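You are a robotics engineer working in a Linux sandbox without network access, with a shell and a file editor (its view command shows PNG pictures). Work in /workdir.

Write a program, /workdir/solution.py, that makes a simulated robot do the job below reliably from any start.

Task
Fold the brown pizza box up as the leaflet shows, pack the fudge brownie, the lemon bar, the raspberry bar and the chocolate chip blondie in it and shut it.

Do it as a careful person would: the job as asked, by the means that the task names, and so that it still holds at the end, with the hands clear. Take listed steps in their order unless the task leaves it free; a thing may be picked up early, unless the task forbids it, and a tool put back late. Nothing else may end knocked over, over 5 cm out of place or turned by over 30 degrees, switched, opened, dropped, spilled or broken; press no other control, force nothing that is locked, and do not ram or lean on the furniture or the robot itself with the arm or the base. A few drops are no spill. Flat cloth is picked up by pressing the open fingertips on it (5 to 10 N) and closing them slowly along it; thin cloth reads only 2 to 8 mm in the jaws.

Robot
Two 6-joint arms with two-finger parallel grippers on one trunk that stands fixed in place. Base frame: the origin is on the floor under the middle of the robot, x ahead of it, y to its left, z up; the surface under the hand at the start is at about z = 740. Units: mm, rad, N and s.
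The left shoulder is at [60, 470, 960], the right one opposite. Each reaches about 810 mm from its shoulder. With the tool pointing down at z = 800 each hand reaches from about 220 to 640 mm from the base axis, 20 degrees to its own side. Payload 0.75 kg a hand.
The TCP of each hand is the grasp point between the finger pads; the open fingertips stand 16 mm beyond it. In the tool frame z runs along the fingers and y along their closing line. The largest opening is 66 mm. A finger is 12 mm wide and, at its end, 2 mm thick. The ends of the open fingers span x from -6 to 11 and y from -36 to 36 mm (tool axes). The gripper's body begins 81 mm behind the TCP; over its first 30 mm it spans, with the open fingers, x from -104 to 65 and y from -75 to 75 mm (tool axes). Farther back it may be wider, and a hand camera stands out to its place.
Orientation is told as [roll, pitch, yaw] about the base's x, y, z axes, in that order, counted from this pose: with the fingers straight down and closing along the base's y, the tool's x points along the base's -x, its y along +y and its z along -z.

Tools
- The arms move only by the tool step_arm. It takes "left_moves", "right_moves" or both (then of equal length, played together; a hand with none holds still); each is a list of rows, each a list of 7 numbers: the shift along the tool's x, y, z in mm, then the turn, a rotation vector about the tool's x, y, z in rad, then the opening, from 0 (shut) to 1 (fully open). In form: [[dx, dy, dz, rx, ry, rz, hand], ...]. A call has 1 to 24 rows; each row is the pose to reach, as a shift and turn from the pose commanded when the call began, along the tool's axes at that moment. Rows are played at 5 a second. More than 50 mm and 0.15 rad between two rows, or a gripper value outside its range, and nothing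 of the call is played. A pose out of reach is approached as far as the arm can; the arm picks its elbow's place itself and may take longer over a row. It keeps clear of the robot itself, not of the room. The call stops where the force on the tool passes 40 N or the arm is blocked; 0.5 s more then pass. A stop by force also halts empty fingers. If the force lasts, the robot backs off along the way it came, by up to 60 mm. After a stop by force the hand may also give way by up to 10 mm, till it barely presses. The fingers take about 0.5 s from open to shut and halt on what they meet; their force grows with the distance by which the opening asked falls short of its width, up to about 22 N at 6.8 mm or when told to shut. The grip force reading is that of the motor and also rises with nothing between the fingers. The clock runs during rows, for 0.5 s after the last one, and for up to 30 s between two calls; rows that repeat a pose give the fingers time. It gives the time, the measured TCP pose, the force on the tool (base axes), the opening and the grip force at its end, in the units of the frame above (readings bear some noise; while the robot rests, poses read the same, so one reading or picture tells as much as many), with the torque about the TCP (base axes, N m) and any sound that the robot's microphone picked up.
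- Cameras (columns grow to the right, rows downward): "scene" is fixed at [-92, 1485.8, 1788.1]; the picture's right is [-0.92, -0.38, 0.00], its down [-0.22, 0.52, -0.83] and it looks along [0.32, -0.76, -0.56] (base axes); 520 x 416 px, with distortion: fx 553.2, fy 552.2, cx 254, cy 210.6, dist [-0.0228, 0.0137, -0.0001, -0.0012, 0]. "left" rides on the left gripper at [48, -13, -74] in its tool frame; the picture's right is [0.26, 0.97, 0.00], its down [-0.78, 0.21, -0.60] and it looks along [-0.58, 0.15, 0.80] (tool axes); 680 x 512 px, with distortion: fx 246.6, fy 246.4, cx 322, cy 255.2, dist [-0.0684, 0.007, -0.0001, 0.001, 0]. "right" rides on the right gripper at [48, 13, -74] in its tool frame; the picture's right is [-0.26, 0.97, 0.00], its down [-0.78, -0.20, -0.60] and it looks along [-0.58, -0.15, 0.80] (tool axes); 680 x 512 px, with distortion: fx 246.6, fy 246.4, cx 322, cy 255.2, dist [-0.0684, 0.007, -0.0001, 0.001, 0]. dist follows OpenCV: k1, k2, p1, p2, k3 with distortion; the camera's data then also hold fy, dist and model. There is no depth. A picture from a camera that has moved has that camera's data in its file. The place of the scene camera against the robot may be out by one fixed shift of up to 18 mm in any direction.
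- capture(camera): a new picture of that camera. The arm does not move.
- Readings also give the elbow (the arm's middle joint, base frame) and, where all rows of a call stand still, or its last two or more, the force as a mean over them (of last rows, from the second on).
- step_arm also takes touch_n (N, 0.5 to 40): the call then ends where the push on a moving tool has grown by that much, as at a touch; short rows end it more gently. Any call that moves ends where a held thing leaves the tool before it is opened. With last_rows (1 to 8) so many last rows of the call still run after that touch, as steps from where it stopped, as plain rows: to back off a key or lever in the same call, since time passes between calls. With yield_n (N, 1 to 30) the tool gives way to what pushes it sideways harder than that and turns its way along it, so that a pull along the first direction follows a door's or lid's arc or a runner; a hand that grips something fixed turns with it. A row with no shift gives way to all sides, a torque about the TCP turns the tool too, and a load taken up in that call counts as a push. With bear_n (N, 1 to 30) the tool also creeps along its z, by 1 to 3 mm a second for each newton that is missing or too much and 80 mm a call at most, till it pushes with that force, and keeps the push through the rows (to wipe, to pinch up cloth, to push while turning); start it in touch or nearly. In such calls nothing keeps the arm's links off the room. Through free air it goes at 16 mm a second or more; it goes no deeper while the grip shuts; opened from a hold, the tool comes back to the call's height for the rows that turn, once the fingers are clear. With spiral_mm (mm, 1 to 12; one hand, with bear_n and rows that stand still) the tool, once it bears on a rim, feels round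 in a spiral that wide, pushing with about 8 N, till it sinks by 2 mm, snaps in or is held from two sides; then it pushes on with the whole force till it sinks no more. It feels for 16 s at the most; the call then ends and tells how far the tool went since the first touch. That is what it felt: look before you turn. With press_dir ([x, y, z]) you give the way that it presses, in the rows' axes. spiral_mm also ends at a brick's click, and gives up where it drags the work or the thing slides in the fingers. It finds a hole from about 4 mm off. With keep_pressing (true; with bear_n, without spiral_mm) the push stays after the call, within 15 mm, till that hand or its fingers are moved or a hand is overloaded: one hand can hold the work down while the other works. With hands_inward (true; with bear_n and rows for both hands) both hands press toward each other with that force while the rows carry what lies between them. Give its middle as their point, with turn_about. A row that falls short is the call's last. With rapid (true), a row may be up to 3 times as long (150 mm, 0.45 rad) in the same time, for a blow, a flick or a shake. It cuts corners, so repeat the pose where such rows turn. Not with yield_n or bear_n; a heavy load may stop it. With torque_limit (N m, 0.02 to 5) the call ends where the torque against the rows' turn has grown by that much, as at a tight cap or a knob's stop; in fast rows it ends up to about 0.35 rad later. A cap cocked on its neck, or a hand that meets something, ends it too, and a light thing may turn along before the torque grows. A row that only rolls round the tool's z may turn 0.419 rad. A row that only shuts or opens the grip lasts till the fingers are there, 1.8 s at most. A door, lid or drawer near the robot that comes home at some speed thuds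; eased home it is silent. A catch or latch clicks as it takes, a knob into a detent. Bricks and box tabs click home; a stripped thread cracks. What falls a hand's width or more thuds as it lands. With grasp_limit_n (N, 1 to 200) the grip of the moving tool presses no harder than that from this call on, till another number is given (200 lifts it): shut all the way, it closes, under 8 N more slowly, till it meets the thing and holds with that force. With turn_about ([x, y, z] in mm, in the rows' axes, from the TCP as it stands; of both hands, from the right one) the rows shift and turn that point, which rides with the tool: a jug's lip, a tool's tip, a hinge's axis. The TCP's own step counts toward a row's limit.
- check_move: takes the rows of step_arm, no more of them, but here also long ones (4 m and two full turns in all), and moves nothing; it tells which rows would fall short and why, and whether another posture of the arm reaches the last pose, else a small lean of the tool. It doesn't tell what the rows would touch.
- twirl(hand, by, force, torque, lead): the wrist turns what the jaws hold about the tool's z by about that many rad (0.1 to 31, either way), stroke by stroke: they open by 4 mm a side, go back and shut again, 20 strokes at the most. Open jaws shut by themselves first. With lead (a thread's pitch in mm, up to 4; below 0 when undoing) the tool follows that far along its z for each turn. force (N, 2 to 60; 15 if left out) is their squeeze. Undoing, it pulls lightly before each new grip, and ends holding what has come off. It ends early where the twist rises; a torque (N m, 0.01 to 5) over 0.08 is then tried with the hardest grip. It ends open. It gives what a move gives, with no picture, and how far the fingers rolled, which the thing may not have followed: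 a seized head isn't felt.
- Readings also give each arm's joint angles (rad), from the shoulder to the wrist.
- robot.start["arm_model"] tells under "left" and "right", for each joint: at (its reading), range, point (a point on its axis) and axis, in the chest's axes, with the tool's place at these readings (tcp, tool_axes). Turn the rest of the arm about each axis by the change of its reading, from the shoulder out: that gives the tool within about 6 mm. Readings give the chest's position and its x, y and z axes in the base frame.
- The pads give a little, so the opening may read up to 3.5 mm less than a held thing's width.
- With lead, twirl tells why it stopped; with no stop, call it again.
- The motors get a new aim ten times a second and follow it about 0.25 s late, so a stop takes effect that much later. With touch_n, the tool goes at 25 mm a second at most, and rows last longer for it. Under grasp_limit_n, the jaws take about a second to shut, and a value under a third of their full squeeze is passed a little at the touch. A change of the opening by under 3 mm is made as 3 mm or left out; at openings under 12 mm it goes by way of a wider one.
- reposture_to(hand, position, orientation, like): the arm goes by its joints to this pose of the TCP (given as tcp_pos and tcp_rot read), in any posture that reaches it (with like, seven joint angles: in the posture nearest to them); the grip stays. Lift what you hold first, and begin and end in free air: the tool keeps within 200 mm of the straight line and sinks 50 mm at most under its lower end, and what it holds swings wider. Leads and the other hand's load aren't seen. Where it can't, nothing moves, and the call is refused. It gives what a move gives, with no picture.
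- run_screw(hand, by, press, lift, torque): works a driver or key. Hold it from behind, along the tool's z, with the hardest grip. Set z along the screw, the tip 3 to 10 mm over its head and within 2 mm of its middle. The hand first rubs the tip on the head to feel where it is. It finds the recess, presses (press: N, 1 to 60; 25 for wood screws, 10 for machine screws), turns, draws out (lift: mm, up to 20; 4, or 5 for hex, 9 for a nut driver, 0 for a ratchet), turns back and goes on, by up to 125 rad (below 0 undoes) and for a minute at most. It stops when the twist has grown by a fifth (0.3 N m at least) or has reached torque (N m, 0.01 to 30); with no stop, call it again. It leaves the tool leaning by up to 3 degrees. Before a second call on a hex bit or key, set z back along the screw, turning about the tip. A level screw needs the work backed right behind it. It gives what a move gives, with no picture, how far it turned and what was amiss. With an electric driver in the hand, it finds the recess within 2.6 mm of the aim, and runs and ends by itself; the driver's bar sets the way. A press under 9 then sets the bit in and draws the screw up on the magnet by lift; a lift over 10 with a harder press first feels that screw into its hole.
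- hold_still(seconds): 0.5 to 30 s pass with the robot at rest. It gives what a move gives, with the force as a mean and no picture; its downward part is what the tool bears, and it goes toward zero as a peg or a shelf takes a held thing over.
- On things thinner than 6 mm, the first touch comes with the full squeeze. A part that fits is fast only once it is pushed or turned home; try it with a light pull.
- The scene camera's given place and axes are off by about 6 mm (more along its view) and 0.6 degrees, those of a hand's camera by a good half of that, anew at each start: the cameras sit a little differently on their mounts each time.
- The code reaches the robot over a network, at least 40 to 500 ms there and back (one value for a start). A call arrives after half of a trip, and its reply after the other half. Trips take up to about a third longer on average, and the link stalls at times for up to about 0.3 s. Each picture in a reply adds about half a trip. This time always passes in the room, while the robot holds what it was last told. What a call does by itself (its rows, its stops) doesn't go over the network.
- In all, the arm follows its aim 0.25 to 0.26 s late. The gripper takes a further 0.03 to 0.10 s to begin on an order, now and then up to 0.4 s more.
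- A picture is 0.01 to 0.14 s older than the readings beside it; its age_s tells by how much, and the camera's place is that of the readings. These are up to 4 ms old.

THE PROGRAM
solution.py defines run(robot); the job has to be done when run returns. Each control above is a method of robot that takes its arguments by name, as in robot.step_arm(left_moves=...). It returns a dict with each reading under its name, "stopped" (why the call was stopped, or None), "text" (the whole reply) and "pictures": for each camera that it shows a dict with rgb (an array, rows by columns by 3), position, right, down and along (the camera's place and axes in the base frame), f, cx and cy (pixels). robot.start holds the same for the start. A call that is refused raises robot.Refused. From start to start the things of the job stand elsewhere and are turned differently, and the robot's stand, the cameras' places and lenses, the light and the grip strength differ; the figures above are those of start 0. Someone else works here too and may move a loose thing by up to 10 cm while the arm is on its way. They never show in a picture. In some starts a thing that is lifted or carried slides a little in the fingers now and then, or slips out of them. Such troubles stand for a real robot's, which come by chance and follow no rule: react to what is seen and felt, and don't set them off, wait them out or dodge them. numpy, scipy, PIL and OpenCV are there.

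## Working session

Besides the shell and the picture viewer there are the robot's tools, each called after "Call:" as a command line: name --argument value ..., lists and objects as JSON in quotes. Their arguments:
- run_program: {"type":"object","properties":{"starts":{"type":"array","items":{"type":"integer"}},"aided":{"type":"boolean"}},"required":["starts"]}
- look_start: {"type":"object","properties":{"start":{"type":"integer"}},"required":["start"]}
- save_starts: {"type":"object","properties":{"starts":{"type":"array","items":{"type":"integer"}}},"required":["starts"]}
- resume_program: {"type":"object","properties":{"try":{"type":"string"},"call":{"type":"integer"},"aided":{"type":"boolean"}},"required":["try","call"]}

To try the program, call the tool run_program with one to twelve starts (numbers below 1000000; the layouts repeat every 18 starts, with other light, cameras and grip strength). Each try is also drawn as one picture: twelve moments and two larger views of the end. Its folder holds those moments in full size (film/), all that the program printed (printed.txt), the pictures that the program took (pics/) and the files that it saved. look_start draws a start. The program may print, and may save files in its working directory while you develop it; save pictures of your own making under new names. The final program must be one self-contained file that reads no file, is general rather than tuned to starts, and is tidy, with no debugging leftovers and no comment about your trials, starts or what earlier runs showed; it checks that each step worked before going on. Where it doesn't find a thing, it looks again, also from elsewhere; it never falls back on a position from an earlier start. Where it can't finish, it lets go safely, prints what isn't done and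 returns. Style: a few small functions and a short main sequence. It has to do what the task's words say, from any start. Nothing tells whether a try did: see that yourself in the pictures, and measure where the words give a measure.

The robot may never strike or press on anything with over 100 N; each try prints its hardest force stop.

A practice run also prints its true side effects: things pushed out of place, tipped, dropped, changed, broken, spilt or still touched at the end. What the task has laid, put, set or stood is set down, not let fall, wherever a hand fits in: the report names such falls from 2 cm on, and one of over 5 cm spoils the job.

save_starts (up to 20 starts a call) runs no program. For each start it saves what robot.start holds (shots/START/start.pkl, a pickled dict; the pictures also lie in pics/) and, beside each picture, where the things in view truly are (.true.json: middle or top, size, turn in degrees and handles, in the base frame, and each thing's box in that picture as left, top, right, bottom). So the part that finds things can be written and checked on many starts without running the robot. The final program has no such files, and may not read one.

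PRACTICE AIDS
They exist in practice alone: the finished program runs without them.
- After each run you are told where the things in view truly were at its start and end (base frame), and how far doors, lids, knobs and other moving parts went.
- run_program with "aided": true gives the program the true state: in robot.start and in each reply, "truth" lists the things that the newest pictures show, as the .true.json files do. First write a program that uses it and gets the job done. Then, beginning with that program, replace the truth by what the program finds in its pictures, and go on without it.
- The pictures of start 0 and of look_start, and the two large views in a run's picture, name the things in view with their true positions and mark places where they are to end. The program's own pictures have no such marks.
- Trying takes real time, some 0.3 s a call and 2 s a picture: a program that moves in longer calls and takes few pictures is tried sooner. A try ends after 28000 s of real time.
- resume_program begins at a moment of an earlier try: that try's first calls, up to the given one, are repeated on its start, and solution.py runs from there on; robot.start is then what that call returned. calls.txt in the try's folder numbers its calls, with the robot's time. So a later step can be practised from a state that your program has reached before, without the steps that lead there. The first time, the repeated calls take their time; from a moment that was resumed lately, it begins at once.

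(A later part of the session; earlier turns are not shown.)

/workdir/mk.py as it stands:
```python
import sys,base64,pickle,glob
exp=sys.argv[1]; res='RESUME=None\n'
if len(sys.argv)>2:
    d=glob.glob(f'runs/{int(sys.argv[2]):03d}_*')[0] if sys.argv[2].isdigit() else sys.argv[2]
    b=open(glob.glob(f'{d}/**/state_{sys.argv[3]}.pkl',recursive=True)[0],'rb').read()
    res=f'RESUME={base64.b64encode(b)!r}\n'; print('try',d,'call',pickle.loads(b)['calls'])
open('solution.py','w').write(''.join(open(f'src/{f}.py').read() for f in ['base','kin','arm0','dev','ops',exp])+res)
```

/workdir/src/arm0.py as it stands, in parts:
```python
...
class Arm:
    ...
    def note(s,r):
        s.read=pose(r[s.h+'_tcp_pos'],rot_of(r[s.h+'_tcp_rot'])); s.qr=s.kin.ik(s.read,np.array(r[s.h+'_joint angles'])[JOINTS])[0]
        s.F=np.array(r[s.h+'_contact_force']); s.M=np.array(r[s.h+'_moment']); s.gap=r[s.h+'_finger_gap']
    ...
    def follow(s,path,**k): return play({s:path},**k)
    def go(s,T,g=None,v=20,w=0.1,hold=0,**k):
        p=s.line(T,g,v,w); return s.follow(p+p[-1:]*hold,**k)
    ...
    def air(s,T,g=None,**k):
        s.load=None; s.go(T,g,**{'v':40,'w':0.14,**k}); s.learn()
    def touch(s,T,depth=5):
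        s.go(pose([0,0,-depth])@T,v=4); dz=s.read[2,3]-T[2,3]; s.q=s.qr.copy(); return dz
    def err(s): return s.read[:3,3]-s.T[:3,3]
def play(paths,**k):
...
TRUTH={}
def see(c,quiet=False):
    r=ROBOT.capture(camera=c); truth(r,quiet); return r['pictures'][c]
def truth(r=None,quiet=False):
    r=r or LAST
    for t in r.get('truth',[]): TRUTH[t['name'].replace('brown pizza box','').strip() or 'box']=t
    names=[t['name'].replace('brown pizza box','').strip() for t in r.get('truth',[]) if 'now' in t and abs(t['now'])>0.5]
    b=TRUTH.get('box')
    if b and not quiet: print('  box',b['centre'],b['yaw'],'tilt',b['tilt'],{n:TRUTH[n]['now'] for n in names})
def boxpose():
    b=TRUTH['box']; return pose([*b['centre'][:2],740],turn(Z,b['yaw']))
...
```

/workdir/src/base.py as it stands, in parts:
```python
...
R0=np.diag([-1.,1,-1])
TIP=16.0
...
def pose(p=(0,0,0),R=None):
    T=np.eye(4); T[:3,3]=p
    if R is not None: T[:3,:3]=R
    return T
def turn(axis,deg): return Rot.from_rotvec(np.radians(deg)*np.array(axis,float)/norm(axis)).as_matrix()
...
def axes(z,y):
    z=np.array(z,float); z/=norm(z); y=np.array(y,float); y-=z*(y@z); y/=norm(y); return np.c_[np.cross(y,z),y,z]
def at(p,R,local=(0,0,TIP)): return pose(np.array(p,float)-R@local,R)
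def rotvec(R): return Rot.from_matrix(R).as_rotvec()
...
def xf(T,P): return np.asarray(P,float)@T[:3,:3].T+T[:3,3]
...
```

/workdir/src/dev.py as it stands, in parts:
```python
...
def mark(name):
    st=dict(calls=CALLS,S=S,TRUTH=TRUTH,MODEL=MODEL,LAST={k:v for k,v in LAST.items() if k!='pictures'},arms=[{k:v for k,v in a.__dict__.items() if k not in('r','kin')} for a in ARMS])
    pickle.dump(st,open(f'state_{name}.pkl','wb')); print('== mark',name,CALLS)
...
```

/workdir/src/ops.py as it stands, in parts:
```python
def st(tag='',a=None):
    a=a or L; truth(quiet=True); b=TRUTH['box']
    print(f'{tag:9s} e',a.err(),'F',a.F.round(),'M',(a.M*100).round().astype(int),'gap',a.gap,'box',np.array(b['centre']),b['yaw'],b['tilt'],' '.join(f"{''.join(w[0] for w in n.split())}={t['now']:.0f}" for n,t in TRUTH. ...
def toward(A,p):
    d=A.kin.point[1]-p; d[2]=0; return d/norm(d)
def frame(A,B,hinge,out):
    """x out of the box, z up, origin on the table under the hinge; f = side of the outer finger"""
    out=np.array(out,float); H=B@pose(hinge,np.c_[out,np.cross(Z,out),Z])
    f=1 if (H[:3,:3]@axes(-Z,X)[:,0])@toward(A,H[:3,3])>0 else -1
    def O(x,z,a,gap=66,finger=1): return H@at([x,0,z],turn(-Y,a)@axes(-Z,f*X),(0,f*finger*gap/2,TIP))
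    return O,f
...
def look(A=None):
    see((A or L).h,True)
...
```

Call:
resume_program --try "runs/025_start0" --call 57 --aided true

```text
start 0: the program ran to its end; ended at 298 s after 116 calls; force stops 0; side effects: none; picture: runs/028_start0/film.png
truly, at the start (base frame, mm): brown pizza box middle [458.0, 199.0, 741.0], turned 17.0 degrees; fudge brownie middle [595.0, -283.0, 754.0], turned 74.0 degrees; brown pizza box inside top [457.0, 201.0, 743.0], turned 17.0 degrees; lemon bar middle [619.0, -213.0, 754.0], turned 72.0 degrees; raspberry bar middle [491.0, -247.0, 754.0], turned 70.0 degrees; chocolate chip blondie middle [515.0, -177.0, 754.0], turned 68.0 degrees; brown pizza box left front ear middle [380.0, 48.0, 741.0], turned to -0.0 degrees (shut 90.0, open 0.0); brown pizza box left side middle [345.0, 165.0, 741.0], turned to 0.0 degrees (shut 90.0, open 0.0); brown pizza box front wall middle [493.0, 81.0, 741.0], turned to -0.0 degrees (shut 90.0, open 0.0); brown pizza box left back ear middle [309.0, 282.0, 741.0], turned to 0.0 degrees (shut 90.0, open 0.0); brown pizza box wall top middle [502.0, 52.0, 741.0], turned to -0.0 degrees (shut 90.0, open 0.0); brown pizza box inner wall middle [510.0, 24.0, 741.0], turned to -0.0 degrees (shut 90.0, open 0.0); air vent middle [360.0, -395.0, 751.0], turned -90.0 degrees; bottle collar middle [450.0, -395.0, 752.0], turned -90.0 degrees; small baking sheet middle [555.0, -230.0, 746.0], turned 71.0 degrees; brown pizza box back wall middle [422.0, 317.0, 741.0], turned to -0.0 degrees (shut 90.0, open 0.0)
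truly, at the end (base frame, mm): brown pizza box middle [430.0, 183.0, 742.0], turned 9.0 degrees; fudge brownie middle [595.0, -283.0, 754.0], turned 74.0 degrees; brown pizza box inside top [430.0, 185.0, 743.0], turned 9.0 degrees; lemon bar middle [619.0, -213.0, 754.0], turned 72.0 degrees; raspberry bar middle [491.0, -247.0, 754.0], turned 70.0 degrees; chocolate chip blondie middle [515.0, -177.0, 754.0], turned 68.0 degrees; brown pizza box right side middle [547.0, 201.0, 742.0], turned to -0.0 degrees (shut 90.0, open 0.0); brown pizza box right front ear middle [565.0, 79.0, 742.0], turned to 0.3 degrees (shut 90.0, open 0.0); brown pizza box right back ear middle [529.0, 322.0, 742.0], turned to 0.2 degrees (shut 90.0, open 0.0); brown pizza box front wall middle [449.0, 61.0, 742.0], turned to 0.0 degrees (shut 90.0, open 0.0); brown pizza box back wall middle [412.0, 305.0, 742.0], turned to -0.0 degrees (shut 90.0, open 0.0); brown pizza box wall top middle [453.0, 32.0, 742.0], turned to 0.0 degrees (shut 90.0, open 0.0); box leaflet middle [758.0, 147.0, 873.0], turned -91.0 degrees; brown pizza box left side middle [334.0, 169.0, 768.0], turned to 77.9 degrees (shut 90.0, open 0.0); brown pizza box inner wall middle [458.0, 3.0, 742.0], turned to 0.0 degrees (shut 90.0, open 0.0); brown pizza box left front ear middle [353.0, 47.0, 767.0], turned to -0.0 degrees (shut 90.0, open 0.0)
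truly, parts that move: brown pizza box left front ear turns from 90 (shut) to 0 (open) degrees: -0 at the start, -0 to -0 on the way, -0 at the end; brown pizza box left side turns from 90 (shut) to 0 (open) degrees: 0 at the start, 0 to 78.9 on the way, 77.9 at the end; brown pizza box front wall turns from 90 (shut) to 0 (open) degrees: -0 at the start, -0 to 0.1 on the way, 0 at the end; brown pizza box left back ear turns from 90 (shut) to 0 (open) degrees: 0 at the start, 0 to 0 on the way, -0 at the end; brown pizza box wall top turns from 90 (shut) to 0 (open) degrees: -0 at the start, -0 to -0 on the way, 0 at the end; brown pizza box inner wall turns from 90 (shut) to 0 (open) degrees: -0 at the start, -0 to -0 on the way, 0 at the end; brown pizza box back wall turns from 90 (shut) to 0 (open) degrees: -0 at the start, -0 to -0 on the way, -0 at the end; brown pizza box right side turns from 90 (shut) to 0 (open) degrees: 1.2 at the start, 0 to 10 on the way, -0 at the end
. 741.] 5.0 0 ls=79 rs=1
[-0.4 -0.2 -0.1]
shut      e [-2.3  1.5  0.6] F [-0. -0. 15.] M [-10  48   9] gap 61.7 box [451. 200. 741.] 5.0 0 ls=79 rs=1
[ 0.1  0.1 -0.3] 4.2
20 6 3 0.5 -2.3 e [-16.7   4.1  -1.4] F [11. -3. 17.] M [-8 62  4] gap 58.2 box [428. 202. 741.] 5.0 0 ls=78 rs=10
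[ 0.7  3.3 -0.2] 4.6
pressed   e [-1.8  1.8  0.5] F [11. -4. 14.] M [-7 51  6] gap 65.0 box [444. 197. 741.] 5.0 0 ls=78
[0.1 0.  0.1]
shut      e [-2.3  2.   0.3] F [ 6. -4. 16.] M [-3 61 13] gap 61.2 box [444. 197. 741.] 5.0 0 ls=78
[0.4 0.  0.1] 8.2
20 10 3 0.5 -2.3 e [-16.6   4.5  -1.6] F [11. -2. 18.] M [-2 61  6] gap 57.0 box [421. 199. 741.] 6.0 0 ls=78 rs=9
[0.9 3.1 0.6] 1.9
pressed   e [-1.   2.1  0.9] F [10. -5. 14.] M [-5 56  4] gap 65.0 box [432. 196. 741.] 5.0 0 ls=78
[ 0.1 -0.4 -0.1]
shut      e [-1.1  1.9  0.9] F [ 8. -4. 16.] M [-4 58 12] gap 61.5 box [432. 196. 741.] 5.0 0 ls=78
[ 0.2 -0.7 -0.1] 2.5
20 3 3 0.5 -2.3 e [-20.8   4.4  -1.5] F [ 5. -0. 20.] M [-2 50  0] gap 54.7 box [407. 198. 741.] 5.0 0 ls=78
[1.2 3.2 0. ] 0.0
20 6 3 0 -2.3 e [-1.5  3.6  0.1] F [ 8. -4. 12.] M [ 3 33  6] gap 57.9 box [415. 196. 741.] 5.0 0 ls=78
[0.4 0.2 0.2] 0.1
20 6 3 0.25 -2.3 e [-10.5   5.5  -0.9] F [ 9. -2. 16.] M [-5 45  5] gap 57.0 box [397. 198. 741.] 5.0 0 ls=78
[0.7 1.9 0.6] 0.0
drag      e [ 4.8 -2.2  0.2] F [-10.   2.  16.] M [47 17 19] gap 66.0 box [439. 194. 741.] 7.0 0 ls=78
12 6 3 0.5 -2.3 e [-8.4  0.9 -0.8] F [ 7. -2.  9.] M [-1 23 10] gap 55.5 box [423. 195. 741.] 7.0 0 ls=78 rs=1
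[ 0.4  1.8 -0. ] 0.0
20 6 6 0.5 -2.3 e [-16.9   3.5  -0.7] F [11. -4. 19.] M [-3 67  3] gap 57.5 box [402. 195. 741.] 6.0 0 ls=78 rs=10
[0.5 3.2 0.2] 2.0
pressed   e [-1.2  0.5 -0.1] F [12. -5. 12.] M [-1 -2 -8] gap 66.0 box [413. 191. 741.] 6.0 0 ls=78
[ 0.2 -0.6 -0.5]
shut      e [-1.5  0.8  1.1] F [ 4. -3. 14.] M [-10  39   4] gap 62.3 box [413. 191. 741.] 6.0 0 ls=78
[ 0.3 -0.6 -0.4] 6.2
20 6 3 0.5 -3.3 e [-17.2   4.7  -1. ] F [11. -3. 18.] M [-3 70  7] gap 59.8 box [389. 193. 741.] 6.0 0 ls=78 rs=10
[1.  2.9 0.4] 3.8
drag      e [ 4.  -2.5  0.8] F [-9.  2. 18.] M [47 24 16] gap 65.7 box [439. 186. 741.] 8.0 0 ls=78
pressed   e [-1.7  0.7  1.7] F [11. -6. 14.] M [-12  53  10] gap 64.7 box [439. 187. 741.] 8.0 0 ls=78
[-0.3 -0.1  0.5]
shut      e [-2.   0.5  0.6] F [ 6. -4. 13.] M [-10  40   5] gap 62.5 box [438. 187. 741.] 8.0 0 ls=78
[ 0.2 -0.5  0.4] 6.7
20 6 3 0.5 -1.3 e [-19.8   2.5  -1.5] F [ 7. -1. 18.] M [-4 51  8] gap 55.1 box [413. 188. 741.] 8.0 0 ls=78
[0.8 3.  0.8] 0.0
```

```bash
cd /workdir && head -16 $(ls -d runs/* | tail -1)/printed.txt
```

```text
pressed   e [-1.9  1.5  0.7] F [ 9. -5. 14.] M [-7 47  8] gap 64.7 box [452. 199. 741.] 5.0 0 ls=79 rs=1
[-0.4 -0.2 -0.1]
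shut      e [-2.3  1.5  0.6] F [-0. -0. 15.] M [-10  48   9] gap 61.7 box [451. 200. 741.] 5.0 0 ls=79 rs=1
[ 0.1  0.1 -0.3] 4.2
20 6 3 0.5 -2.3 e [-16.7   4.1  -1.4] F [11. -3. 17.] M [-8 62  4] gap 58.2 box [428. 202. 741.] 5.0 0 ls=78 rs=10
[ 0.7  3.3 -0.2] 4.6
pressed   e [-1.8  1.8  0.5] F [11. -4. 14.] M [-7 51  6] gap 65.0 box [444. 197. 741.] 5.0 0 ls=78
[0.1 0.  0.1]
shut      e [-2.3  2.   0.3] F [ 6. -4. 16.] M [-3 61 13] gap 61.2 box [444. 197. 741.] 5.0 0 ls=78
[0.4 0.  0.1] 8.2
20 10 3 0.5 -2.3 e [-16.6   4.5  -1.6] F [11. -2. 18.] M [-2 61  6] gap 57.0 box [421. 199. 741.] 6.0 0 ls=78 rs=9
[0.9 3.1 0.6] 1.9
pressed   e [-1.   2.1  0.9] F [10. -5. 14.] M [-5 56  4] gap 65.0 box [432. 196. 741.] 5.0 0 ls=78
[ 0.1 -0.4 -0.1]
shut      e [-1.1  1.9  0.9] F [ 8. -4. 16.] M [-4 58 12] gap 61.5 box [432. 196. 741.] 5.0 0 ls=78
[ 0.2 -0.7 -0.1] 2.5
```

```bash
cd /workdir && cat > src/e2.py <<'E'
def main():
    A=L; A.air(pose([0,0,60])@A.T,g=1); look(); B=boxpose()
    T=at(xf(B,[-10,0,2.7]),B[:3,:3]@axes(-Z,Y))
    for press in (12,28):
        A.air(pose([0,0,70])@T,g=1,grasp_limit_n=200); A.air(pose([0,0,10])@T); dz=A.touch(T); T1=pose([0,0,dz])@T
        A.load=(-press*Z,(0,0,TIP)); A.go(T1,hold=3); st('press')
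        for G in (2,3,4,5,6,8,10,13):
            A.go(T1,g=0.2,hold=4,grasp_limit_n=G); g1=A.gap; r=ROBOT.hold_still(seconds=3); print(G,g1,r['left_finger_gap'],r['left_grasp_force'],r['left_contact_force'])
            if r['left_finger_gap']<30: break
        A.load=None; A.go(pose([0,0,10])@T1)
    for press in (10,28):
        look(); B=boxpose(); T=at(xf(B,[-10,0,2.7]),B[:3,:3]@axes(-Z,Y))
        A.air(pose([0,0,30])@T,g=1,grasp_limit_n=200); A.air(pose([0,0,10])@T); dz=A.touch(T); T1=pose([0,0,dz])@T
        A.load=(-press*Z,(0,0,TIP)); A.go(T1,hold=3); st('press')
        t=np.cross(Z,toward(A,T[:3,3]))
        for s in (20,40,20,0): A.go(pose(t*s)@T1,v=5); st('drag'); print(A.read[:3,3],A.F@t,A.err()@t)
        A.load=None; A.go(pose([0,0,10])@T1)
E
python mk.py e2 25 l1
```

```text
try runs/025_start0 call 57
```

Call:
resume_program --try "runs/025_start0" --call 57 --aided true

```text
start 0: the program ran to its end; ended at 241 s after 48 calls; force stops 1, the hardest at 45 N; side effects: none; picture: runs/029_start0/film.png
truly, at the start (base frame, mm): brown pizza box middle [458.0, 199.0, 741.0], turned 17.0 degrees; fudge brownie middle [595.0, -283.0, 754.0], turned 74.0 degrees; brown pizza box inside top [457.0, 201.0, 743.0], turned 17.0 degrees; lemon bar middle [619.0, -213.0, 754.0], turned 72.0 degrees; raspberry bar middle [491.0, -247.0, 754.0], turned 70.0 degrees; chocolate chip blondie middle [515.0, -177.0, 754.0], turned 68.0 degrees; brown pizza box left front ear middle [380.0, 48.0, 741.0], turned to -0.0 degrees (shut 90.0, open 0.0); brown pizza box left side middle [345.0, 165.0, 741.0], turned to 0.0 degrees (shut 90.0, open 0.0); brown pizza box front wall middle [493.0, 81.0, 741.0], turned to -0.0 degrees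 (shut 90.0, open 0.0); brown pizza box left back ear middle [309.0, 282.0, 741.0], turned to 0.0 degrees (shut 90.0, open 0.0); brown pizza box wall top middle [502.0, 52.0, 741.0], turned to -0.0 degrees (shut 90.0, open 0.0); brown pizza box inner wall middle [510.0, 24.0, 741.0], turned to -0.0 degrees (shut 90.0, open 0.0); air vent middle [360.0, -395.0, 751.0], turned -90.0 degrees; bottle collar middle [450.0, -395.0, 752.0], turned -90.0 degrees; small baking sheet middle [555.0, -230.0, 746.0], turned 71.0 degrees; brown pizza box back wall middle [422.0, 317.0, 741.0], turned to -0.0 degrees (shut 90.0, open 0.0)
truly, at the end (base frame, mm): brown pizza box middle [434.0, 225.0, 742.0], turned 4.0 degrees; fudge brownie middle [595.0, -283.0, 754.0], turned 74.0 degrees; brown pizza box inside top [434.0, 227.0, 743.0], turned 4.0 degrees; lemon bar middle [619.0, -213.0, 754.0], turned 72.0 degrees; raspberry bar middle [491.0, -247.0, 754.0], turned 70.0 degrees; chocolate chip blondie middle [515.0, -177.0, 754.0], turned 68.0 degrees; brown pizza box left side middle [337.0, 218.0, 768.0], turned to 78.5 degrees (shut 90.0, open 0.0); brown pizza box back wall middle [425.0, 348.0, 741.0], turned to -0.0 degrees (shut 90.0, open 0.0); brown pizza box right side middle [552.0, 234.0, 742.0], turned to 1.0 degrees (shut 90.0, open 0.0); brown pizza box front wall middle [443.0, 102.0, 742.0], turned to 0.0 degrees (shut 90.0, open 0.0); brown pizza box left back ear middle [328.0, 340.0, 767.0], turned to -0.0 degrees (shut 90.0, open 0.0); brown pizza box left front ear middle [346.0, 96.0, 767.0], turned to -0.0 degrees (shut 90.0, open 0.0); brown pizza box wall top middle [445.0, 72.0, 742.0], turned to 0.0 degrees (shut 90.0, open 0.0); brown pizza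 box right back ear middle [543.0, 356.0, 742.0], turned to 0.2 degrees (shut 90.0, open 0.0); brown pizza box right front ear middle [560.0, 111.0, 742.0], turned to 0.3 degrees (shut 90.0, open 0.0); brown pizza box inner wall middle [447.0, 43.0, 742.0], turned to 0.0 degrees (shut 90.0, open 0.0)
truly, parts that move: brown pizza box left front ear turns from 90 (shut) to 0 (open) degrees: -0 at the start, -0 to -0 on the way, -0 at the end; brown pizza box left side turns from 90 (shut) to 0 (open) degrees: 0 at the start, 0 to 78.9 on the way, 78.5 at the end; brown pizza box front wall turns from 90 (shut) to 0 (open) degrees: -0 at the start, -0 to 0.1 on the way, 0 at the end; brown pizza box left back ear turns from 90 (shut) to 0 (open) degrees: 0 at the start, 0 to 0 on the way, -0 at the end; brown pizza box wall top turns from 90 (shut) to 0 (open) degrees: -0 at the start, -0 to -0 on the way, 0 at the end; brown pizza box inner wall turns from 90 (shut) to 0 (open) degrees: -0 at the start, -0 to -0 on the way, 0 at the end; brown pizza box back wall turns from 90 (shut) to 0 (open) degrees: -0 at the start, -0 to -0 on the way, -0 at the end; brown pizza box right side turns from 90 (shut) to 0 (open) degrees: 1.2 at the start, 1 to 1.2 on the way, 1 at the end
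press     e [ 0.1  1.  -0.1] F [ 4. -3.  7.] M [-30 -12   0] gap 65.9 box [455. 197. 741.] 5.0 0 ls=79 rs=1
2 61.0 61.0 1.5 [3.8, -3.2, 7.3]
3 41.7 13.6 0.9 [-1.0, -1.3, 6.8]
press     e [-2.1  0.2 -0.1] F [ 9. -7. 18.] M [10  6  2] gap 66.0 box [449. 216. 741.] 4.0 0 ls=79 rs=1
2 65.9 65.9 1.5 [6.4, -5.3, 17.5]
3 65.9 65.9 2.1 [5.6, -4.8, 16.6]
4 64.3 64.3 3.2 [6.6, -5.8, 17.8]
5 64.3 64.3 3.4 [6.2, -4.7, 18.2]
6 64.2 63.9 6.1 [3.1, -4.7, 16.2]
8 45.4 14.8 3.1 [1.6, -5.8, 17.8]
press     e [-0.1 -0.3 -0.1] F [-0.  2. 18.] M [-55  -3  -2] gap 65.0 box [443. 231. 741.] 4.0 0 ls=79 rs=1
drag      e [ 5.3  8.2 -0.1] F [ 4.  7. 20.] M [-51  -8  11] gap 64.3 box [439. 224. 741.] 4.0 0 ls=79 rs=1
[427.5 221.7 758.8] -7.690858496259168 -9.776476211167967
drag      e [ 5.7  8.  -0.1] F [-0.  7. 19.] M [-69   4   4] gap 64.3 box [429. 208. 741.] 4.0 0 ls=78 rs=1
[417.1 204.7 758.8] -6.087320978757312 -9.85384964497811
drag      e [-5.5 -6.1 -0.3] F [ 3. -6.  9.] M [-39   2  -5] gap 66.0 box [428. 209. 741.] 4.0 0 ls=78 rs=1
[416.7 207.4 758.6] 3.311736168640952 8.091300517360926
drag      e [-5.6 -4.2  0.1] F [ 0. -3.  4.] M [-17  -2  -6] gap 65.9 box [438. 224. 741.] 4.0 0 ls=78 rs=1
[427.4 226.1 759. ] 2.860368846683301 6.575745985960412
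press     e [ 0.9  0.6 -0.1] F [ 9. -3. 30.] M [-109  -21    4] gap 66.0 box [438. 226. 741.] 4.0 0 ls=78 rs=1
drag      e [11.1 15.8  0.3] F [10.  7. 33.] M [-120   -7   17] gap 63.9 box [438. 225. 741.] 4.0 0 ls=78 rs=1
[428.  224.5 758.8] -11.449613833326124 -19.318897323979407
   ! ['stopped in row 3 (left hand): the force on the tool passed its limit at 45 N (the readings are from after the stop); the commanded pose is now the measured one']
drag      e [ 0. -0. -0.] F [-2. -0.  0.] M [-7 -3 -3] gap 65.5 box [435. 222. 741.] 4.0 0 ls=78 rs=1
[424.6 220.8 759.4] 1.2185351039789016 1.962188680712213e-05
drag      e [ 7.9 11.7  0.5] F [ 8.  6. 34.] M [-95  17  19] gap 64.1 box [435. 222. 741.] 4.0 0 ls=78 rs=1
[424.9 220.3 759. ] -9.536546461514497 -14.104428694587098
drag      e [-2.7 -3.6 -0.1] F [ 5. -8. 28.] M [12 14 27] gap 65.7 box [435. 222. 741.] 4.0 0 ls=78 rs=1
[425.3 221.7 758.4] 3.7818316699876884 4.508277008174859
```

```bash
cd /workdir
cat > src/e2.py <<'E'
def ang(a=None):
    a=a or L; return np.degrees(rotvec(a.read[:3,:3]@a.T[:3,:3].T))
def main():
    A=L; A.air(pose([0,0,60])@A.T,g=1); look(); B=boxpose()
    for out,top in ((X,40),(Y,40),(-Y,40)):
        look(); B=boxpose(); O,f=frame(A,B,[0,0,0],out); A.load=None
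        A.air(O(0,70,2,66,-1),g=1,grasp_limit_n=200); A.air(O(0,10,2,66,-1))
        def bear(path,n=15):
            d=A.cmd[:3,:3].T@-Z; r=A.follow(path,bear_n=n,press_dir=[*map(float,d)]); st('bear'); print(ang())
        bear([(O(0,2.7,2,66,-1),1)]*8); bear([(O(0,2.7,2,66,-1),1)]*3)
        for k in range(4): bear([(O(-3*u,2.7,2+u*top/4,66,-1),1) for u in k+np.linspace(0,1,5)[1:]])
        for k in range(3,-1,-1): bear([(O(-3*u,2.7,2+u*top/4,66,-1),1) for u in k+np.linspace(1,0,5)[1:]])
        A.go(pose([0,0,60])@A.T); st('up'); A.cmd=pose([0,0,A.err()[2]])@A.cmd
        A.go(pose([0,0,10])@A.T); st('up')
E
python mk.py e2 25 l1
```

```text
try runs/025_start0 call 57
```

Call:
resume_program --try "runs/025_start0" --call 57 --aided true

```text
start 0: the program ran to its end; ended at 210 s after 47 calls; force stops 1, the hardest at 40 N; side effects: none; picture: runs/030_start0/film.png
truly, at the start (base frame, mm): brown pizza box middle [458.0, 199.0, 741.0], turned 17.0 degrees; fudge brownie middle [595.0, -283.0, 754.0], turned 74.0 degrees; brown pizza box inside top [457.0, 201.0, 743.0], turned 17.0 degrees; lemon bar middle [619.0, -213.0, 754.0], turned 72.0 degrees; raspberry bar middle [491.0, -247.0, 754.0], turned 70.0 degrees; chocolate chip blondie middle [515.0, -177.0, 754.0], turned 68.0 degrees; brown pizza box left front ear middle [380.0, 48.0, 741.0], turned to -0.0 degrees (shut 90.0, open 0.0); brown pizza box left side middle [345.0, 165.0, 741.0], turned to 0.0 degrees (shut 90.0, open 0.0); brown pizza box front wall middle [493.0, 81.0, 741.0], turned to -0.0 degrees (shut 90.0, open 0.0); brown pizza box left back ear middle [309.0, 282.0, 741.0], turned to 0.0 degrees (shut 90.0, open 0.0); brown pizza box wall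 top middle [502.0, 52.0, 741.0], turned to -0.0 degrees (shut 90.0, open 0.0); brown pizza box inner wall middle [510.0, 24.0, 741.0], turned to -0.0 degrees (shut 90.0, open 0.0); air vent middle [360.0, -395.0, 751.0], turned -90.0 degrees; bottle collar middle [450.0, -395.0, 752.0], turned -90.0 degrees; small baking sheet middle [555.0, -230.0, 746.0], turned 71.0 degrees; brown pizza box back wall middle [422.0, 317.0, 741.0], turned to -0.0 degrees (shut 90.0, open 0.0)
truly, at the end (base frame, mm): brown pizza box middle [471.0, 182.0, 742.0], turned 5.0 degrees; fudge brownie middle [595.0, -283.0, 754.0], turned 74.0 degrees; brown pizza box inside top [471.0, 183.0, 743.0], turned 5.0 degrees; lemon bar middle [619.0, -213.0, 754.0], turned 72.0 degrees; raspberry bar middle [491.0, -247.0, 754.0], turned 70.0 degrees; chocolate chip blondie middle [515.0, -177.0, 754.0], turned 68.0 degrees; brown pizza box left side middle [370.0, 173.0, 766.0], turned to 68.0 degrees (shut 90.0, open 0.0); brown pizza box front wall middle [482.0, 59.0, 742.0], turned to 0.0 degrees (shut 90.0, open 0.0); brown pizza box left front ear middle [381.0, 51.0, 766.0], turned to -0.0 degrees (shut 90.0, open 0.0); brown pizza box wall top middle [484.0, 29.0, 742.0], turned to 0.0 degrees (shut 90.0, open 0.0); brown pizza box right side middle [589.0, 192.0, 742.0], turned to 1.1 degrees (shut 90.0, open 0.0); brown pizza box inner wall middle [487.0, 0.0, 742.0], turned to 0.0 degrees (shut 90.0, open 0.0); brown pizza box right front ear middle [599.0, 70.0, 742.0], turned to 0.3 degrees (shut 90.0, open 0.0); brown pizza box back wall middle [461.0, 304.0, 741.0], turned to -0.0 degrees (shut 90.0, open 0.0); brown pizza box left back ear middle [360.0, 295.0, 766.0],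 turned to -0.0 degrees (shut 90.0, open 0.0); brown pizza box right back ear middle [578.0, 314.0, 742.0], turned to 0.2 degrees (shut 90.0, open 0.0)
truly, parts that move: brown pizza box left front ear turns from 90 (shut) to 0 (open) degrees: -0 at the start, -0 to -0 on the way, -0 at the end; brown pizza box left side turns from 90 (shut) to 0 (open) degrees: 0 at the start, 0 to 78.9 on the way, 68 at the end; brown pizza box front wall turns from 90 (shut) to 0 (open) degrees: -0 at the start, -0 to 0.1 on the way, 0 at the end; brown pizza box left back ear turns from 90 (shut) to 0 (open) degrees: 0 at the start, 0 to 0 on the way, -0 at the end; brown pizza box wall top turns from 90 (shut) to 0 (open) degrees: -0 at the start, -0 to -0 on the way, 0 at the end; brown pizza box inner wall turns from 90 (shut) to 0 (open) degrees: -0 at the start, -0 to -0 on the way, 0 at the end; brown pizza box back wall turns from 90 (shut) to 0 (open) degrees: -0 at the start, -0 to -0 on the way, -0 at the end; brown pizza box right side turns from 90 (shut) to 0 (open) degrees: 1.2 at the start, 1.1 to 1.2 on the way, 1.1 at the end
ox [467. 184. 741.] 5.0 0 ls=68 rs=1
[-0.3 -0.7 -0.8]
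bear      e [ 5.7 -0.2 -1. ] F [-8.  8. 17.] M [-21  17  -6] gap 62.6 box [468. 182. 741.] 5.0 0 ls=68 rs=1
[ 0.1 -1.  -0.6]
bear      e [ 6.2 -3.1 -0.8] F [ 0. -0. 15.] M [-11  27  -8] gap 62.9 box [469. 181. 741.] 5.0 0 ls=68 rs=1
[-0.5 -1.2 -0.5]
bear      e [ 6.6 -5.7 -0.5] F [-1.  0. 16.] M [-27  26 -14] gap 63.5 box [469. 181. 741.] 5.0 0 ls=68 rs=1
[-1.  -1.5 -0.6]
bear      e [ 7.3 -8.2 -0.7] F [ 0. -2. 15.] M [-39  22  -4] gap 64.6 box [469. 181. 741.] 5.0 0 ls=68 rs=1
[-1.6 -2.  -0.4]
bear      e [  8.2 -10.8  -0.7] F [ 1. -2. 15.] M [-47  20  -5] gap 65.5 box [469. 181. 741.] 5.0 0 ls=68 rs=1
[-1.8 -2.1 -0.3]
up        e [  0.3  -1.8 -24.2] F [ 1. -0. -2.] M [-6 -9  1] gap 65.6 box [467. 183. 742.] 5.0 0 ls=68 rs=1
up        e [-0.3 -1.3 -1.8] F [ 0.  0. -2.] M [-1 -7  0] gap 65.6 box [467. 183. 742.] 5.0 0 ls=68 rs=1
   ! ['stopped in row 3 (left hand): the force on the tool passed its limit at 40 N (the readings are from after the stop); the commanded pose is now the measured one']
bear      e [ 0.  0. -0.] F [-0.  0.  6.] M [28  7 -2] gap 65.8 box [467. 183. 741.] 5.0 0 ls=68 rs=1
[-0. -0.  0.]
bear      e [ 2.2 -1.8  0.1] F [-7.  3. 18.] M [68 43 11] gap 66.0 box [469. 183. 741.] 5.0 0 ls=68 rs=1
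[-0.4 -0.8  0.3]
bear      e [ 5.2 -6.2  1.1] F [-2.  2. 15.] M [66 38  7] gap 65.6 box [472. 181. 741.] 5.0 0 ls=68 rs=1
[-1.1 -1.8  0.5]
bear      e [ 5.6 -8.4  1.5] F [-2. -0. 16.] M [50 43 -3] gap 64.5 box [472. 181. 741.] 5.0 0 ls=68 rs=1
[-1.7 -2.1  0.6]
bear      e [  6.2 -10.5   1.6] F [-2. -1. 16.] M [37 27 10] gap 63.5 box [472. 181. 741.] 5.0 0 ls=68 rs=1
[-1.8 -2.2  0.7]
bear      e [  7.1 -12.7   1. ] F [-3. -1. 22.] M [33 22  8] gap 62.0 box [472. 181. 741.] 5.0 0 ls=68 rs=1
[-2.  -1.8  0.7]
bear      e [ 6.6 -9.8  1.4] F [-9.  2. 19.] M [32 42 10] gap 63.5 box [472. 181. 741.] 5.0 0 ls=68 rs=1
[-2.3 -1.8  0.9]
bear      e [ 6.4 -7.8  1.2] F [-7.  2. 18.] M [45 22 19] gap 64.3 box [472. 181. 741.] 5.0 0 ls=68 rs=1
[-1.5 -1.5  1. ]
bear      e [ 5.6 -5.3  0.8] F [-5.  4. 16.] M [41 11 10] gap 65.1 box [472. 181. 741.] 5.0 0 ls=68 rs=1
[-1.  -1.6  0.8]
bear      e [ 5.4 -3.2  0.7] F [-7.  6. 16.] M [54 13  9] gap 66.0 box [472. 181. 741.] 5.0 0 ls=68 rs=1
[-0.7 -1.2  0.5]
up        e [ -0.   -0.7 -16.3] F [-1.  0. -2.] M [-10  -9  -3] gap 65.6 box [471. 182. 742.] 5.0 0 ls=68 rs=1
up        e [-0.4 -1.6  0.4] F [-1.  1. -2.] M [-4 -6  2] gap 65.6 box [471. 182. 742.] 5.0 0 ls=68 rs=1
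```

```bash
cd /workdir && head -36 $(ls -d runs/* | tail -1)/printed.txt
```

```text
bear      e [ 2.5 -1.8  0.4] F [ 1. -2. 15.] M [-6 59 -2] gap 65.9 box [455. 198. 741.] 5.0 0 ls=79 rs=1
[-0.4 -0.6 -0.4]
bear      e [ 2.3 -1.8  0.4] F [ 0. -1. 14.] M [ 5 53 -2] gap 65.6 box [455. 198. 741.] 5.0 0 ls=79 rs=1
[-0.4 -0.6 -0.3]
bear      e [ 8.8 -3.5  0.9] F [-1.  2. 15.] M [26 66  0] gap 65.8 box [459. 195. 741.] 5.0 0 ls=79 rs=1
[-0.8 -1.5 -0.2]
bear      e [11.7 -3.3  0.8] F [-3.  3. 17.] M [33 63  1] gap 65.0 box [460. 194. 741.] 5.0 0 ls=79 rs=1
[-0.8 -2.1 -0.3]
bear      e [14.5 -3.   0.9] F [-1.  3. 13.] M [26 43 -3] gap 64.1 box [460. 193. 741.] 5.0 0 ls=79 rs=1
[-1.1 -2.6 -0.1]
bear      e [16.4 -5.   0.1] F [-6.  7. 27.] M [26 70  2] gap 62.6 box [460. 191. 741.] 5.0 0 ls=68 rs=1
[-1.1 -3.3 -0. ]
bear      e [13.8 -6.1  0.5] F [-8.  7. 24.] M [40 62 -7] gap 63.6 box [460. 191. 741.] 5.0 0 ls=68 rs=1
[-0.8 -3.3 -0.7]
bear      e [11.4 -7.   1.1] F [-4.  3. 16.] M [  4  38 -10] gap 64.3 box [460. 191. 741.] 5.0 0 ls=68 rs=1
[-1.1 -2.5 -0.6]
bear      e [ 9.5 -7.8  1. ] F [-6.  4. 18.] M [ 5 53 -6] gap 65.3 box [460. 191. 741.] 5.0 0 ls=68 rs=1
[-1.2 -1.8 -0.3]
bear      e [ 6.7 -8.4  1. ] F [-5.  1. 15.] M [ 4 50  5] gap 65.9 box [460. 191. 741.] 5.0 0 ls=68 rs=1
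[-1.2 -1.5 -0.1]
up        e [  2.   -0.7 -15.7] F [-1. -0. -2.] M [-7 -6  3] gap 65.6 box [460. 193. 742.] 5.0 0 ls=68 rs=1
up        e [2.9 0.2 0.2] F [-1.  0. -2.] M [-10  -8  -1] gap 65.6 box [460. 193. 742.] 5.0 0 ls=68 rs=1
bear      e [ 4.4 -4.8 -0.6] F [-5.  3. 15.] M [-44  13 -16] gap 64.6 box [465. 187. 741.] 5.0 0 ls=68 rs=1
[-1.  -1.1 -0.6]
bear      e [ 4.4 -4.8 -0.6] F [-5.  4. 16.] M [-45  19 -16] gap 64.6 box [465. 187. 741.] 5.0 0 ls=68 rs=1
[-1.  -1.1 -0.6]
bear      e [ 4.1 -2.1 -0.6] F [-8.  6. 19.] M [-52  20 -16] gap 63.9 box [465. 187. 741.] 5.0 0 ls=68 rs=1
[-0.9 -1.  -0.7]
bear      e [ 4.2 -0.5 -0.5] F [-8.  7. 18.] M [-41  20 -15] gap 63.2 box [466. 186. 741.] 5.0 0 ls=68 rs=1
[-0.5 -0.7 -0.8]
bear      e [ 5.1  0.2 -0.7] F [-8.  7. 16.] M [-29  15 -10] gap 63.0 box [467. 184. 741.] 5.0 0 ls=68 rs=1
[-0.3 -0.7 -0.8]
bear      e [ 5.7 -0.2 -1. ] F [-8.  8. 17.] M [-21  17  -6] gap 62.6 box [468. 182. 741.] 5.0 0 ls=68 rs=1
[ 0.1 -1.  -0.6]
bear      e [ 6.2 -3.1 -0.8] F [ 0. -0. 15.] M [-11  27  -8] gap 62.9 box [469. 181. 741.] 5.0 0 ls=68 rs=1
[-0.5 -1.2 -0.5]
```

```bash
cd /workdir
python - <<'E'
s=open('/workdir/src/arm0.py').read()
s=s.replace('''    def err(s):''','''    def bear(s,path,n,**k): return s.follow(path,bear_n=n,press_dir=[*map(float,s.cmd[:3,:3].T@-Z)],**k)
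    def sync(s):
        C=s.cmd; q=s.q; like=[*map(float,q[:2]),0.,*map(float,q[2:])]
        r=ROBOT.reposture_to(hand=s.h,position=[*map(float,C[:3,3])],orientation=[*map(float,Rot.from_matrix(C[:3,:3]@R0).as_euler('xyz'))],like=like)
        for a in ARMS: a.note(r)
        global LAST; LAST=r
    def err(s):''')
open('/workdir/src/arm0.py','w').write(s)
E
cat > src/ops.py <<'E'
def st(tag='',a=None):
    a=a or L; truth(quiet=True); b=TRUTH['box']
    print(f'{tag:7s} e',a.err(),np.degrees(rotvec(a.read[:3,:3]@a.T[:3,:3].T)),'F',a.F.round().astype(int),'M',(a.M*100).round().astype(int),'gap',a.gap,'box',np.array(b['centre']).astype(int),b['yaw'],b['tilt'],' '.join(f"{''.join(w[0] for w in n.split())}={t['now']:.0f}" for n,t in TRUTH.items() if 'now' in t and abs(t['now'])>1.5))
def toward(A,p):
    d=A.kin.point[1]-p; d[2]=0; return d/norm(d)
def frame(A,B,hinge,out):
    """x out of the box, z up, origin on the table under the hinge; f = side of the outer finger"""
    out=np.array(out,float); H=B@pose(hinge,np.c_[out,np.cross(Z,out),Z])
    f=1 if (H[:3,:3]@axes(-Z,X)[:,0])@toward(A,H[:3,3])>0 else -1
    def O(x,z,a,gap=66,finger=1): return H@at([x,0,z],turn(-Y,a)@axes(-Z,f*X),(0,f*finger*gap/2,TIP))
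    return O,f
def now(n): return TRUTH[n]['now']
def look(A=None): see((A or L).h,True)
def place(B,x,y,yaw): return pose([x,y,B[2,3]],turn(Z,yaw))
def rise(A,h=70):
    A.load=None; A.go(pose([0,0,h])@A.T,v=25); A.sync(); st('sync',A); A.air(pose([0,0,5])@A.T)
def pinch(A,B,hinge,out,W,N=18,G=7,tilt=45,cycles=4,drag=6):
    O,f=frame(A,B,hinge,out); o=B[:3,:3]@out; ax=np.cross(o,Z); b=min(66-W-5,12); a0=-3
    A.air(O(-b,70,a0,66,-1),g=1,grasp_limit_n=G); A.air(O(-b,20,a0,66,-1)); A.air(O(-b,9,a0,66,-1),v=5)
    A.load=(-N*Z,(0,0,TIP))
    for i in range(5):
        A.bear([(O(-b,2.7,a0,66,-1),1)]*(4 if i==0 else 2),N); share=-(A.M@ax)/(0.033*N); st(f'land{a0:.1f}',A)
        if abs(share)<0.5: break
        a0-=np.clip(share,-1,1)
    x=-b
    for c in range(cycles):
        A.load=(-N*Z,(0,0,TIP))
        A.bear([(O(x,2.7,a0,62,-1),0.15)]*6,N); st('shut',A); d0=A.gap
        if d0<25: break
        A.load=(-N*Z-0.4*N*o,(0,-30*f,TIP)); d=d0-6-2*c
        A.bear([(O(x-drag*t,2.7,a0+(tilt-a0)*t,d0+(d-d0)*t,-1),0.15) for t in np.linspace(0,1,11)[1:]**1.4],N); st('tilt',A); x-=drag; d=A.gap
        A.load=(-10*Z,(0,-30*f,TIP))
        A.bear([(O(x,2.7,tilt+(a0-tilt)*t,d+(66-d)*min(1,2*t),-1),(d+(66-d)*min(1,2*t))/66) for t in np.linspace(0,1,9)[1:]],10); st('back',A)
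    A.load=(-10*Z,(0,-10*f,TIP)); d=A.gap
    A.bear([(O(x,2.7,a0,g,-1),g/66) for g in np.linspace(d,60,5)[1:]],10)
    rise(A); st('free',A)
def clamp(A,B,hinge,out,W,th,r=22):
    O,f=frame(A,B,hinge,out); c=0.5*(W*np.cos(np.radians(th))+r/np.tan(np.radians(th)))
    A.air(O(c,75,0,0),g=0.8,grasp_limit_n=200); A.air(O(c,r+1.35,0,0),v=15)
    A.follow([(O(c*t,r+1.35,0,0),0.5*t) for t in np.linspace(1,0,7)]+[(O(0,r+1.35,0,0),0)]*2); st('clamp',A)
def slide(A,B,B2):
    D=B2@inv(B); T=A.T; A.go(D@T,v=15,w=0.05); st('slide',A); return B2
def bend(A,B,hinge,out,top=137,dwell=2,r=22,back=88):
    O,f=frame(A,B,hinge,out)
    W=lambda th,r: O(r*np.cos(np.radians(th)),1.35+r*np.sin(np.radians(th)),th-90,0)
    A.follow([(W(u,r),0) for u in np.linspace(90,top,10)[1:]]); st('top',A)
    for i in range(dwell): ROBOT.hold_still(seconds=30)
    A.follow([(W(u,r),0) for u in np.linspace(top,back,10)]); st('up',A)
def let_go(A):
    A.go(A.T,g=0.35,hold=1); A.air(A.T@pose([0,0,-60])); st('free',A)
def side(name,hinge,out,W=53,to=None,to2=None,top=137,dwell=2):
    for i in range(3):
        look(); th=now(name); B=boxpose(); print('>>',name,th)
        if th>40: break
        pinch(L,B,hinge,out,W)
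    clamp(L,B,hinge,out,W,th)
    if to: B=slide(L,B,place(B,*to))
    bend(L,B,hinge,out,top,dwell)
    if to2: B=slide(L,B,place(B,*to2))
    let_go(L); look()
E
cat > src/e2.py <<'E'
def main():
    R.air(at([330,-300,1000],axes(-Z,Y))); L.sync(); st('sync')
    side('right side',[91.4,60,0],X,to2=(410,220,3)); mark('r1')
    side('left side',[-91.4,0,0],-X,to=(410,220,3)); mark('l1')
E
python mk.py e2
```

```text
(no output)
```

Call:
run_program --starts '[0]' --aided true

```text
start 0: the program crashed; ended at 3 s after 3 calls; force stops 0; side effects: none; picture: runs/031_start0/film.png
truly, at the start (base frame, mm): brown pizza box middle [458.0, 199.0, 741.0], turned 17.0 degrees; fudge brownie middle [595.0, -283.0, 754.0], turned 74.0 degrees; brown pizza box inside top [457.0, 201.0, 743.0], turned 17.0 degrees; lemon bar middle [619.0, -213.0, 754.0], turned 72.0 degrees; raspberry bar middle [491.0, -247.0, 754.0], turned 70.0 degrees; chocolate chip blondie middle [515.0, -177.0, 754.0], turned 68.0 degrees; brown pizza box left front ear middle [380.0, 48.0, 741.0], turned to -0.0 degrees (shut 90.0, open 0.0); brown pizza box left side middle [345.0, 165.0, 741.0], turned to 0.0 degrees (shut 90.0, open 0.0); brown pizza box front wall middle [493.0, 81.0, 741.0], turned to -0.0 degrees (shut 90.0, open 0.0); brown pizza box left back ear middle [309.0, 282.0, 741.0], turned to 0.0 degrees (shut 90.0, open 0.0); brown pizza box wall top middle [502.0, 52.0, 741.0], turned to -0.0 degrees (shut 90.0, open 0.0); brown pizza box inner wall middle [510.0, 24.0, 741.0], turned to -0.0 degrees (shut 90.0, open 0.0); air vent middle [360.0, -395.0, 751.0], turned -90.0 degrees; bottle collar middle [450.0, -395.0, 752.0], turned -90.0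 degrees; small baking sheet middle [555.0, -230.0, 746.0], turned 71.0 degrees; brown pizza box back wall middle [422.0, 317.0, 741.0], turned to -0.0 degrees (shut 90.0, open 0.0)
truly, at the end (base frame, mm): brown pizza box middle [458.0, 199.0, 741.0], turned 17.0 degrees; fudge brownie middle [595.0, -283.0, 754.0], turned 74.0 degrees; brown pizza box inside top [457.0, 201.0, 743.0], turned 17.0 degrees; lemon bar middle [619.0, -213.0, 754.0], turned 72.0 degrees; raspberry bar middle [491.0, -247.0, 754.0], turned 70.0 degrees; chocolate chip blondie middle [515.0, -177.0, 754.0], turned 68.0 degrees; air vent middle [360.0, -395.0, 751.0], turned -90.0 degrees; bottle collar middle [450.0, -395.0, 752.0], turned -90.0 degrees; handle ring middle [275.0, -450.0, 757.0], turned -90.0 degrees; bottle nipple middle [350.0, -480.0, 758.0], turned -90.0 degrees; training bottle middle [435.0, -490.0, 789.0], turned -90.0 degrees; brown pizza box left front ear middle [380.0, 48.0, 741.0], turned to -0.0 degrees (shut 90.0, open 0.0); brown pizza box left side middle [345.0, 165.0, 741.0], turned to 0.0 degrees (shut 90.0, open 0.0); travel cap middle [535.0, -410.0, 761.0], turned -90.0 degrees; small baking sheet middle [555.0, -230.0, 746.0], turned 71.0 degrees; brown pizza box front wall middle [493.0, 81.0, 741.0], turned to -0.0 degrees (shut 90.0, open 0.0)
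truly, parts that move: brown pizza box left front ear turns from 90 (shut) to 0 (open) degrees: -0 at the start, -0 to -0 on the way, -0 at the end; brown pizza box left side turns from 90 (shut) to 0 (open) degrees: 0 at the start, 0 to 0 on the way, 0 at the end; brown pizza box front wall turns from 90 (shut) to 0 (open) degrees: -0 at the start, -0 to -0 on the way, -0 at the end; brown pizza box left back ear turns from 90 (shut) to 0 (open) degrees: 0 at the start, 0 to 0 on the way, 0 at the end; brown pizza box wall top turns from 90 (shut) to 0 (open) degrees: -0 at the start, -0 to -0 on the way, -0 at the end; brown pizza box inner wall turns from 90 (shut) to 0 (open) degrees: -0 at the start, -0 to -0 on the way, -0 at the end; brown pizza box back wall turns from 90 (shut) to 0 (open) degrees: -0 at the start, -0 to -0 on the way, -0 at the end
  box [458.0, 199.0, 741.0] 17.0 tilt 0 {}
sync    e [-0.1 -0.3 -1.9] [-0.1  0.1  0. ] F [ 1 -2  2] M [12  4  2] gap 66.0 box [458 199 741] 17.0 0 
Traceback (most recent call last):
  File "solution.py", line 154, in run
    main()
    ~~~~^^
  File "solution.py", line 217, in main
    side('right side',[91.4,60,0],X,to2=(410,220,3)); mark('r1')
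    ~~~~^^^^^^^^^^^^^^^^^^^^^^^^^^^^^^^^^^^^^^^^^^^^
  File "solution.py", line 207, in side
    look(); th=now(name); B=boxpose(); print('>>',name,th)
               ~~~^^^^^^
  File "solution.py", line 166, in now
    def now(n): return TRUTH[n]['now']
                       ~~~~~^^^
KeyError: 'right side'
```

```bash
cd /workdir && head -24 $(ls -d runs/* | tail -1)/printed.txt
```

```text
  box [458.0, 199.0, 741.0] 17.0 tilt 0 {}
sync    e [-0.1 -0.3 -1.9] [-0.1  0.1  0. ] F [ 1 -2  2] M [12  4  2] gap 66.0 box [458 199 741] 17.0 0 
Traceback (most recent call last):
  File "solution.py", line 154, in run
    main()
    ~~~~^^
  File "solution.py", line 217, in main
    side('right side',[91.4,60,0],X,to2=(410,220,3)); mark('r1')
    ~~~~^^^^^^^^^^^^^^^^^^^^^^^^^^^^^^^^^^^^^^^^^^^^
  File "solution.py", line 207, in side
    look(); th=now(name); B=boxpose(); print('>>',name,th)
               ~~~^^^^^^
  File "solution.py", line 166, in now
    def now(n): return TRUTH[n]['now']
                       ~~~~~^^^
KeyError: 'right side'
```

```bash
cd /workdir && python - <<'E'
s=open('/workdir/src/ops.py').read()
s=s.replace("def now(n): return TRUTH[n]['now']","def now(n): return TRUTH[n]['now'] if n in TRUTH else 0")
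s=s.replace("""    for i in range(3):
        look(); th""","""    for i in range(3):
        O,f=frame(L,boxpose(),hinge,out); L.air(O(10,90,0,0),g=1)
        look(); th""")
open('/workdir/src/ops.py','w').write(s)
E
python mk.py e2
```

```text
(no output)
```

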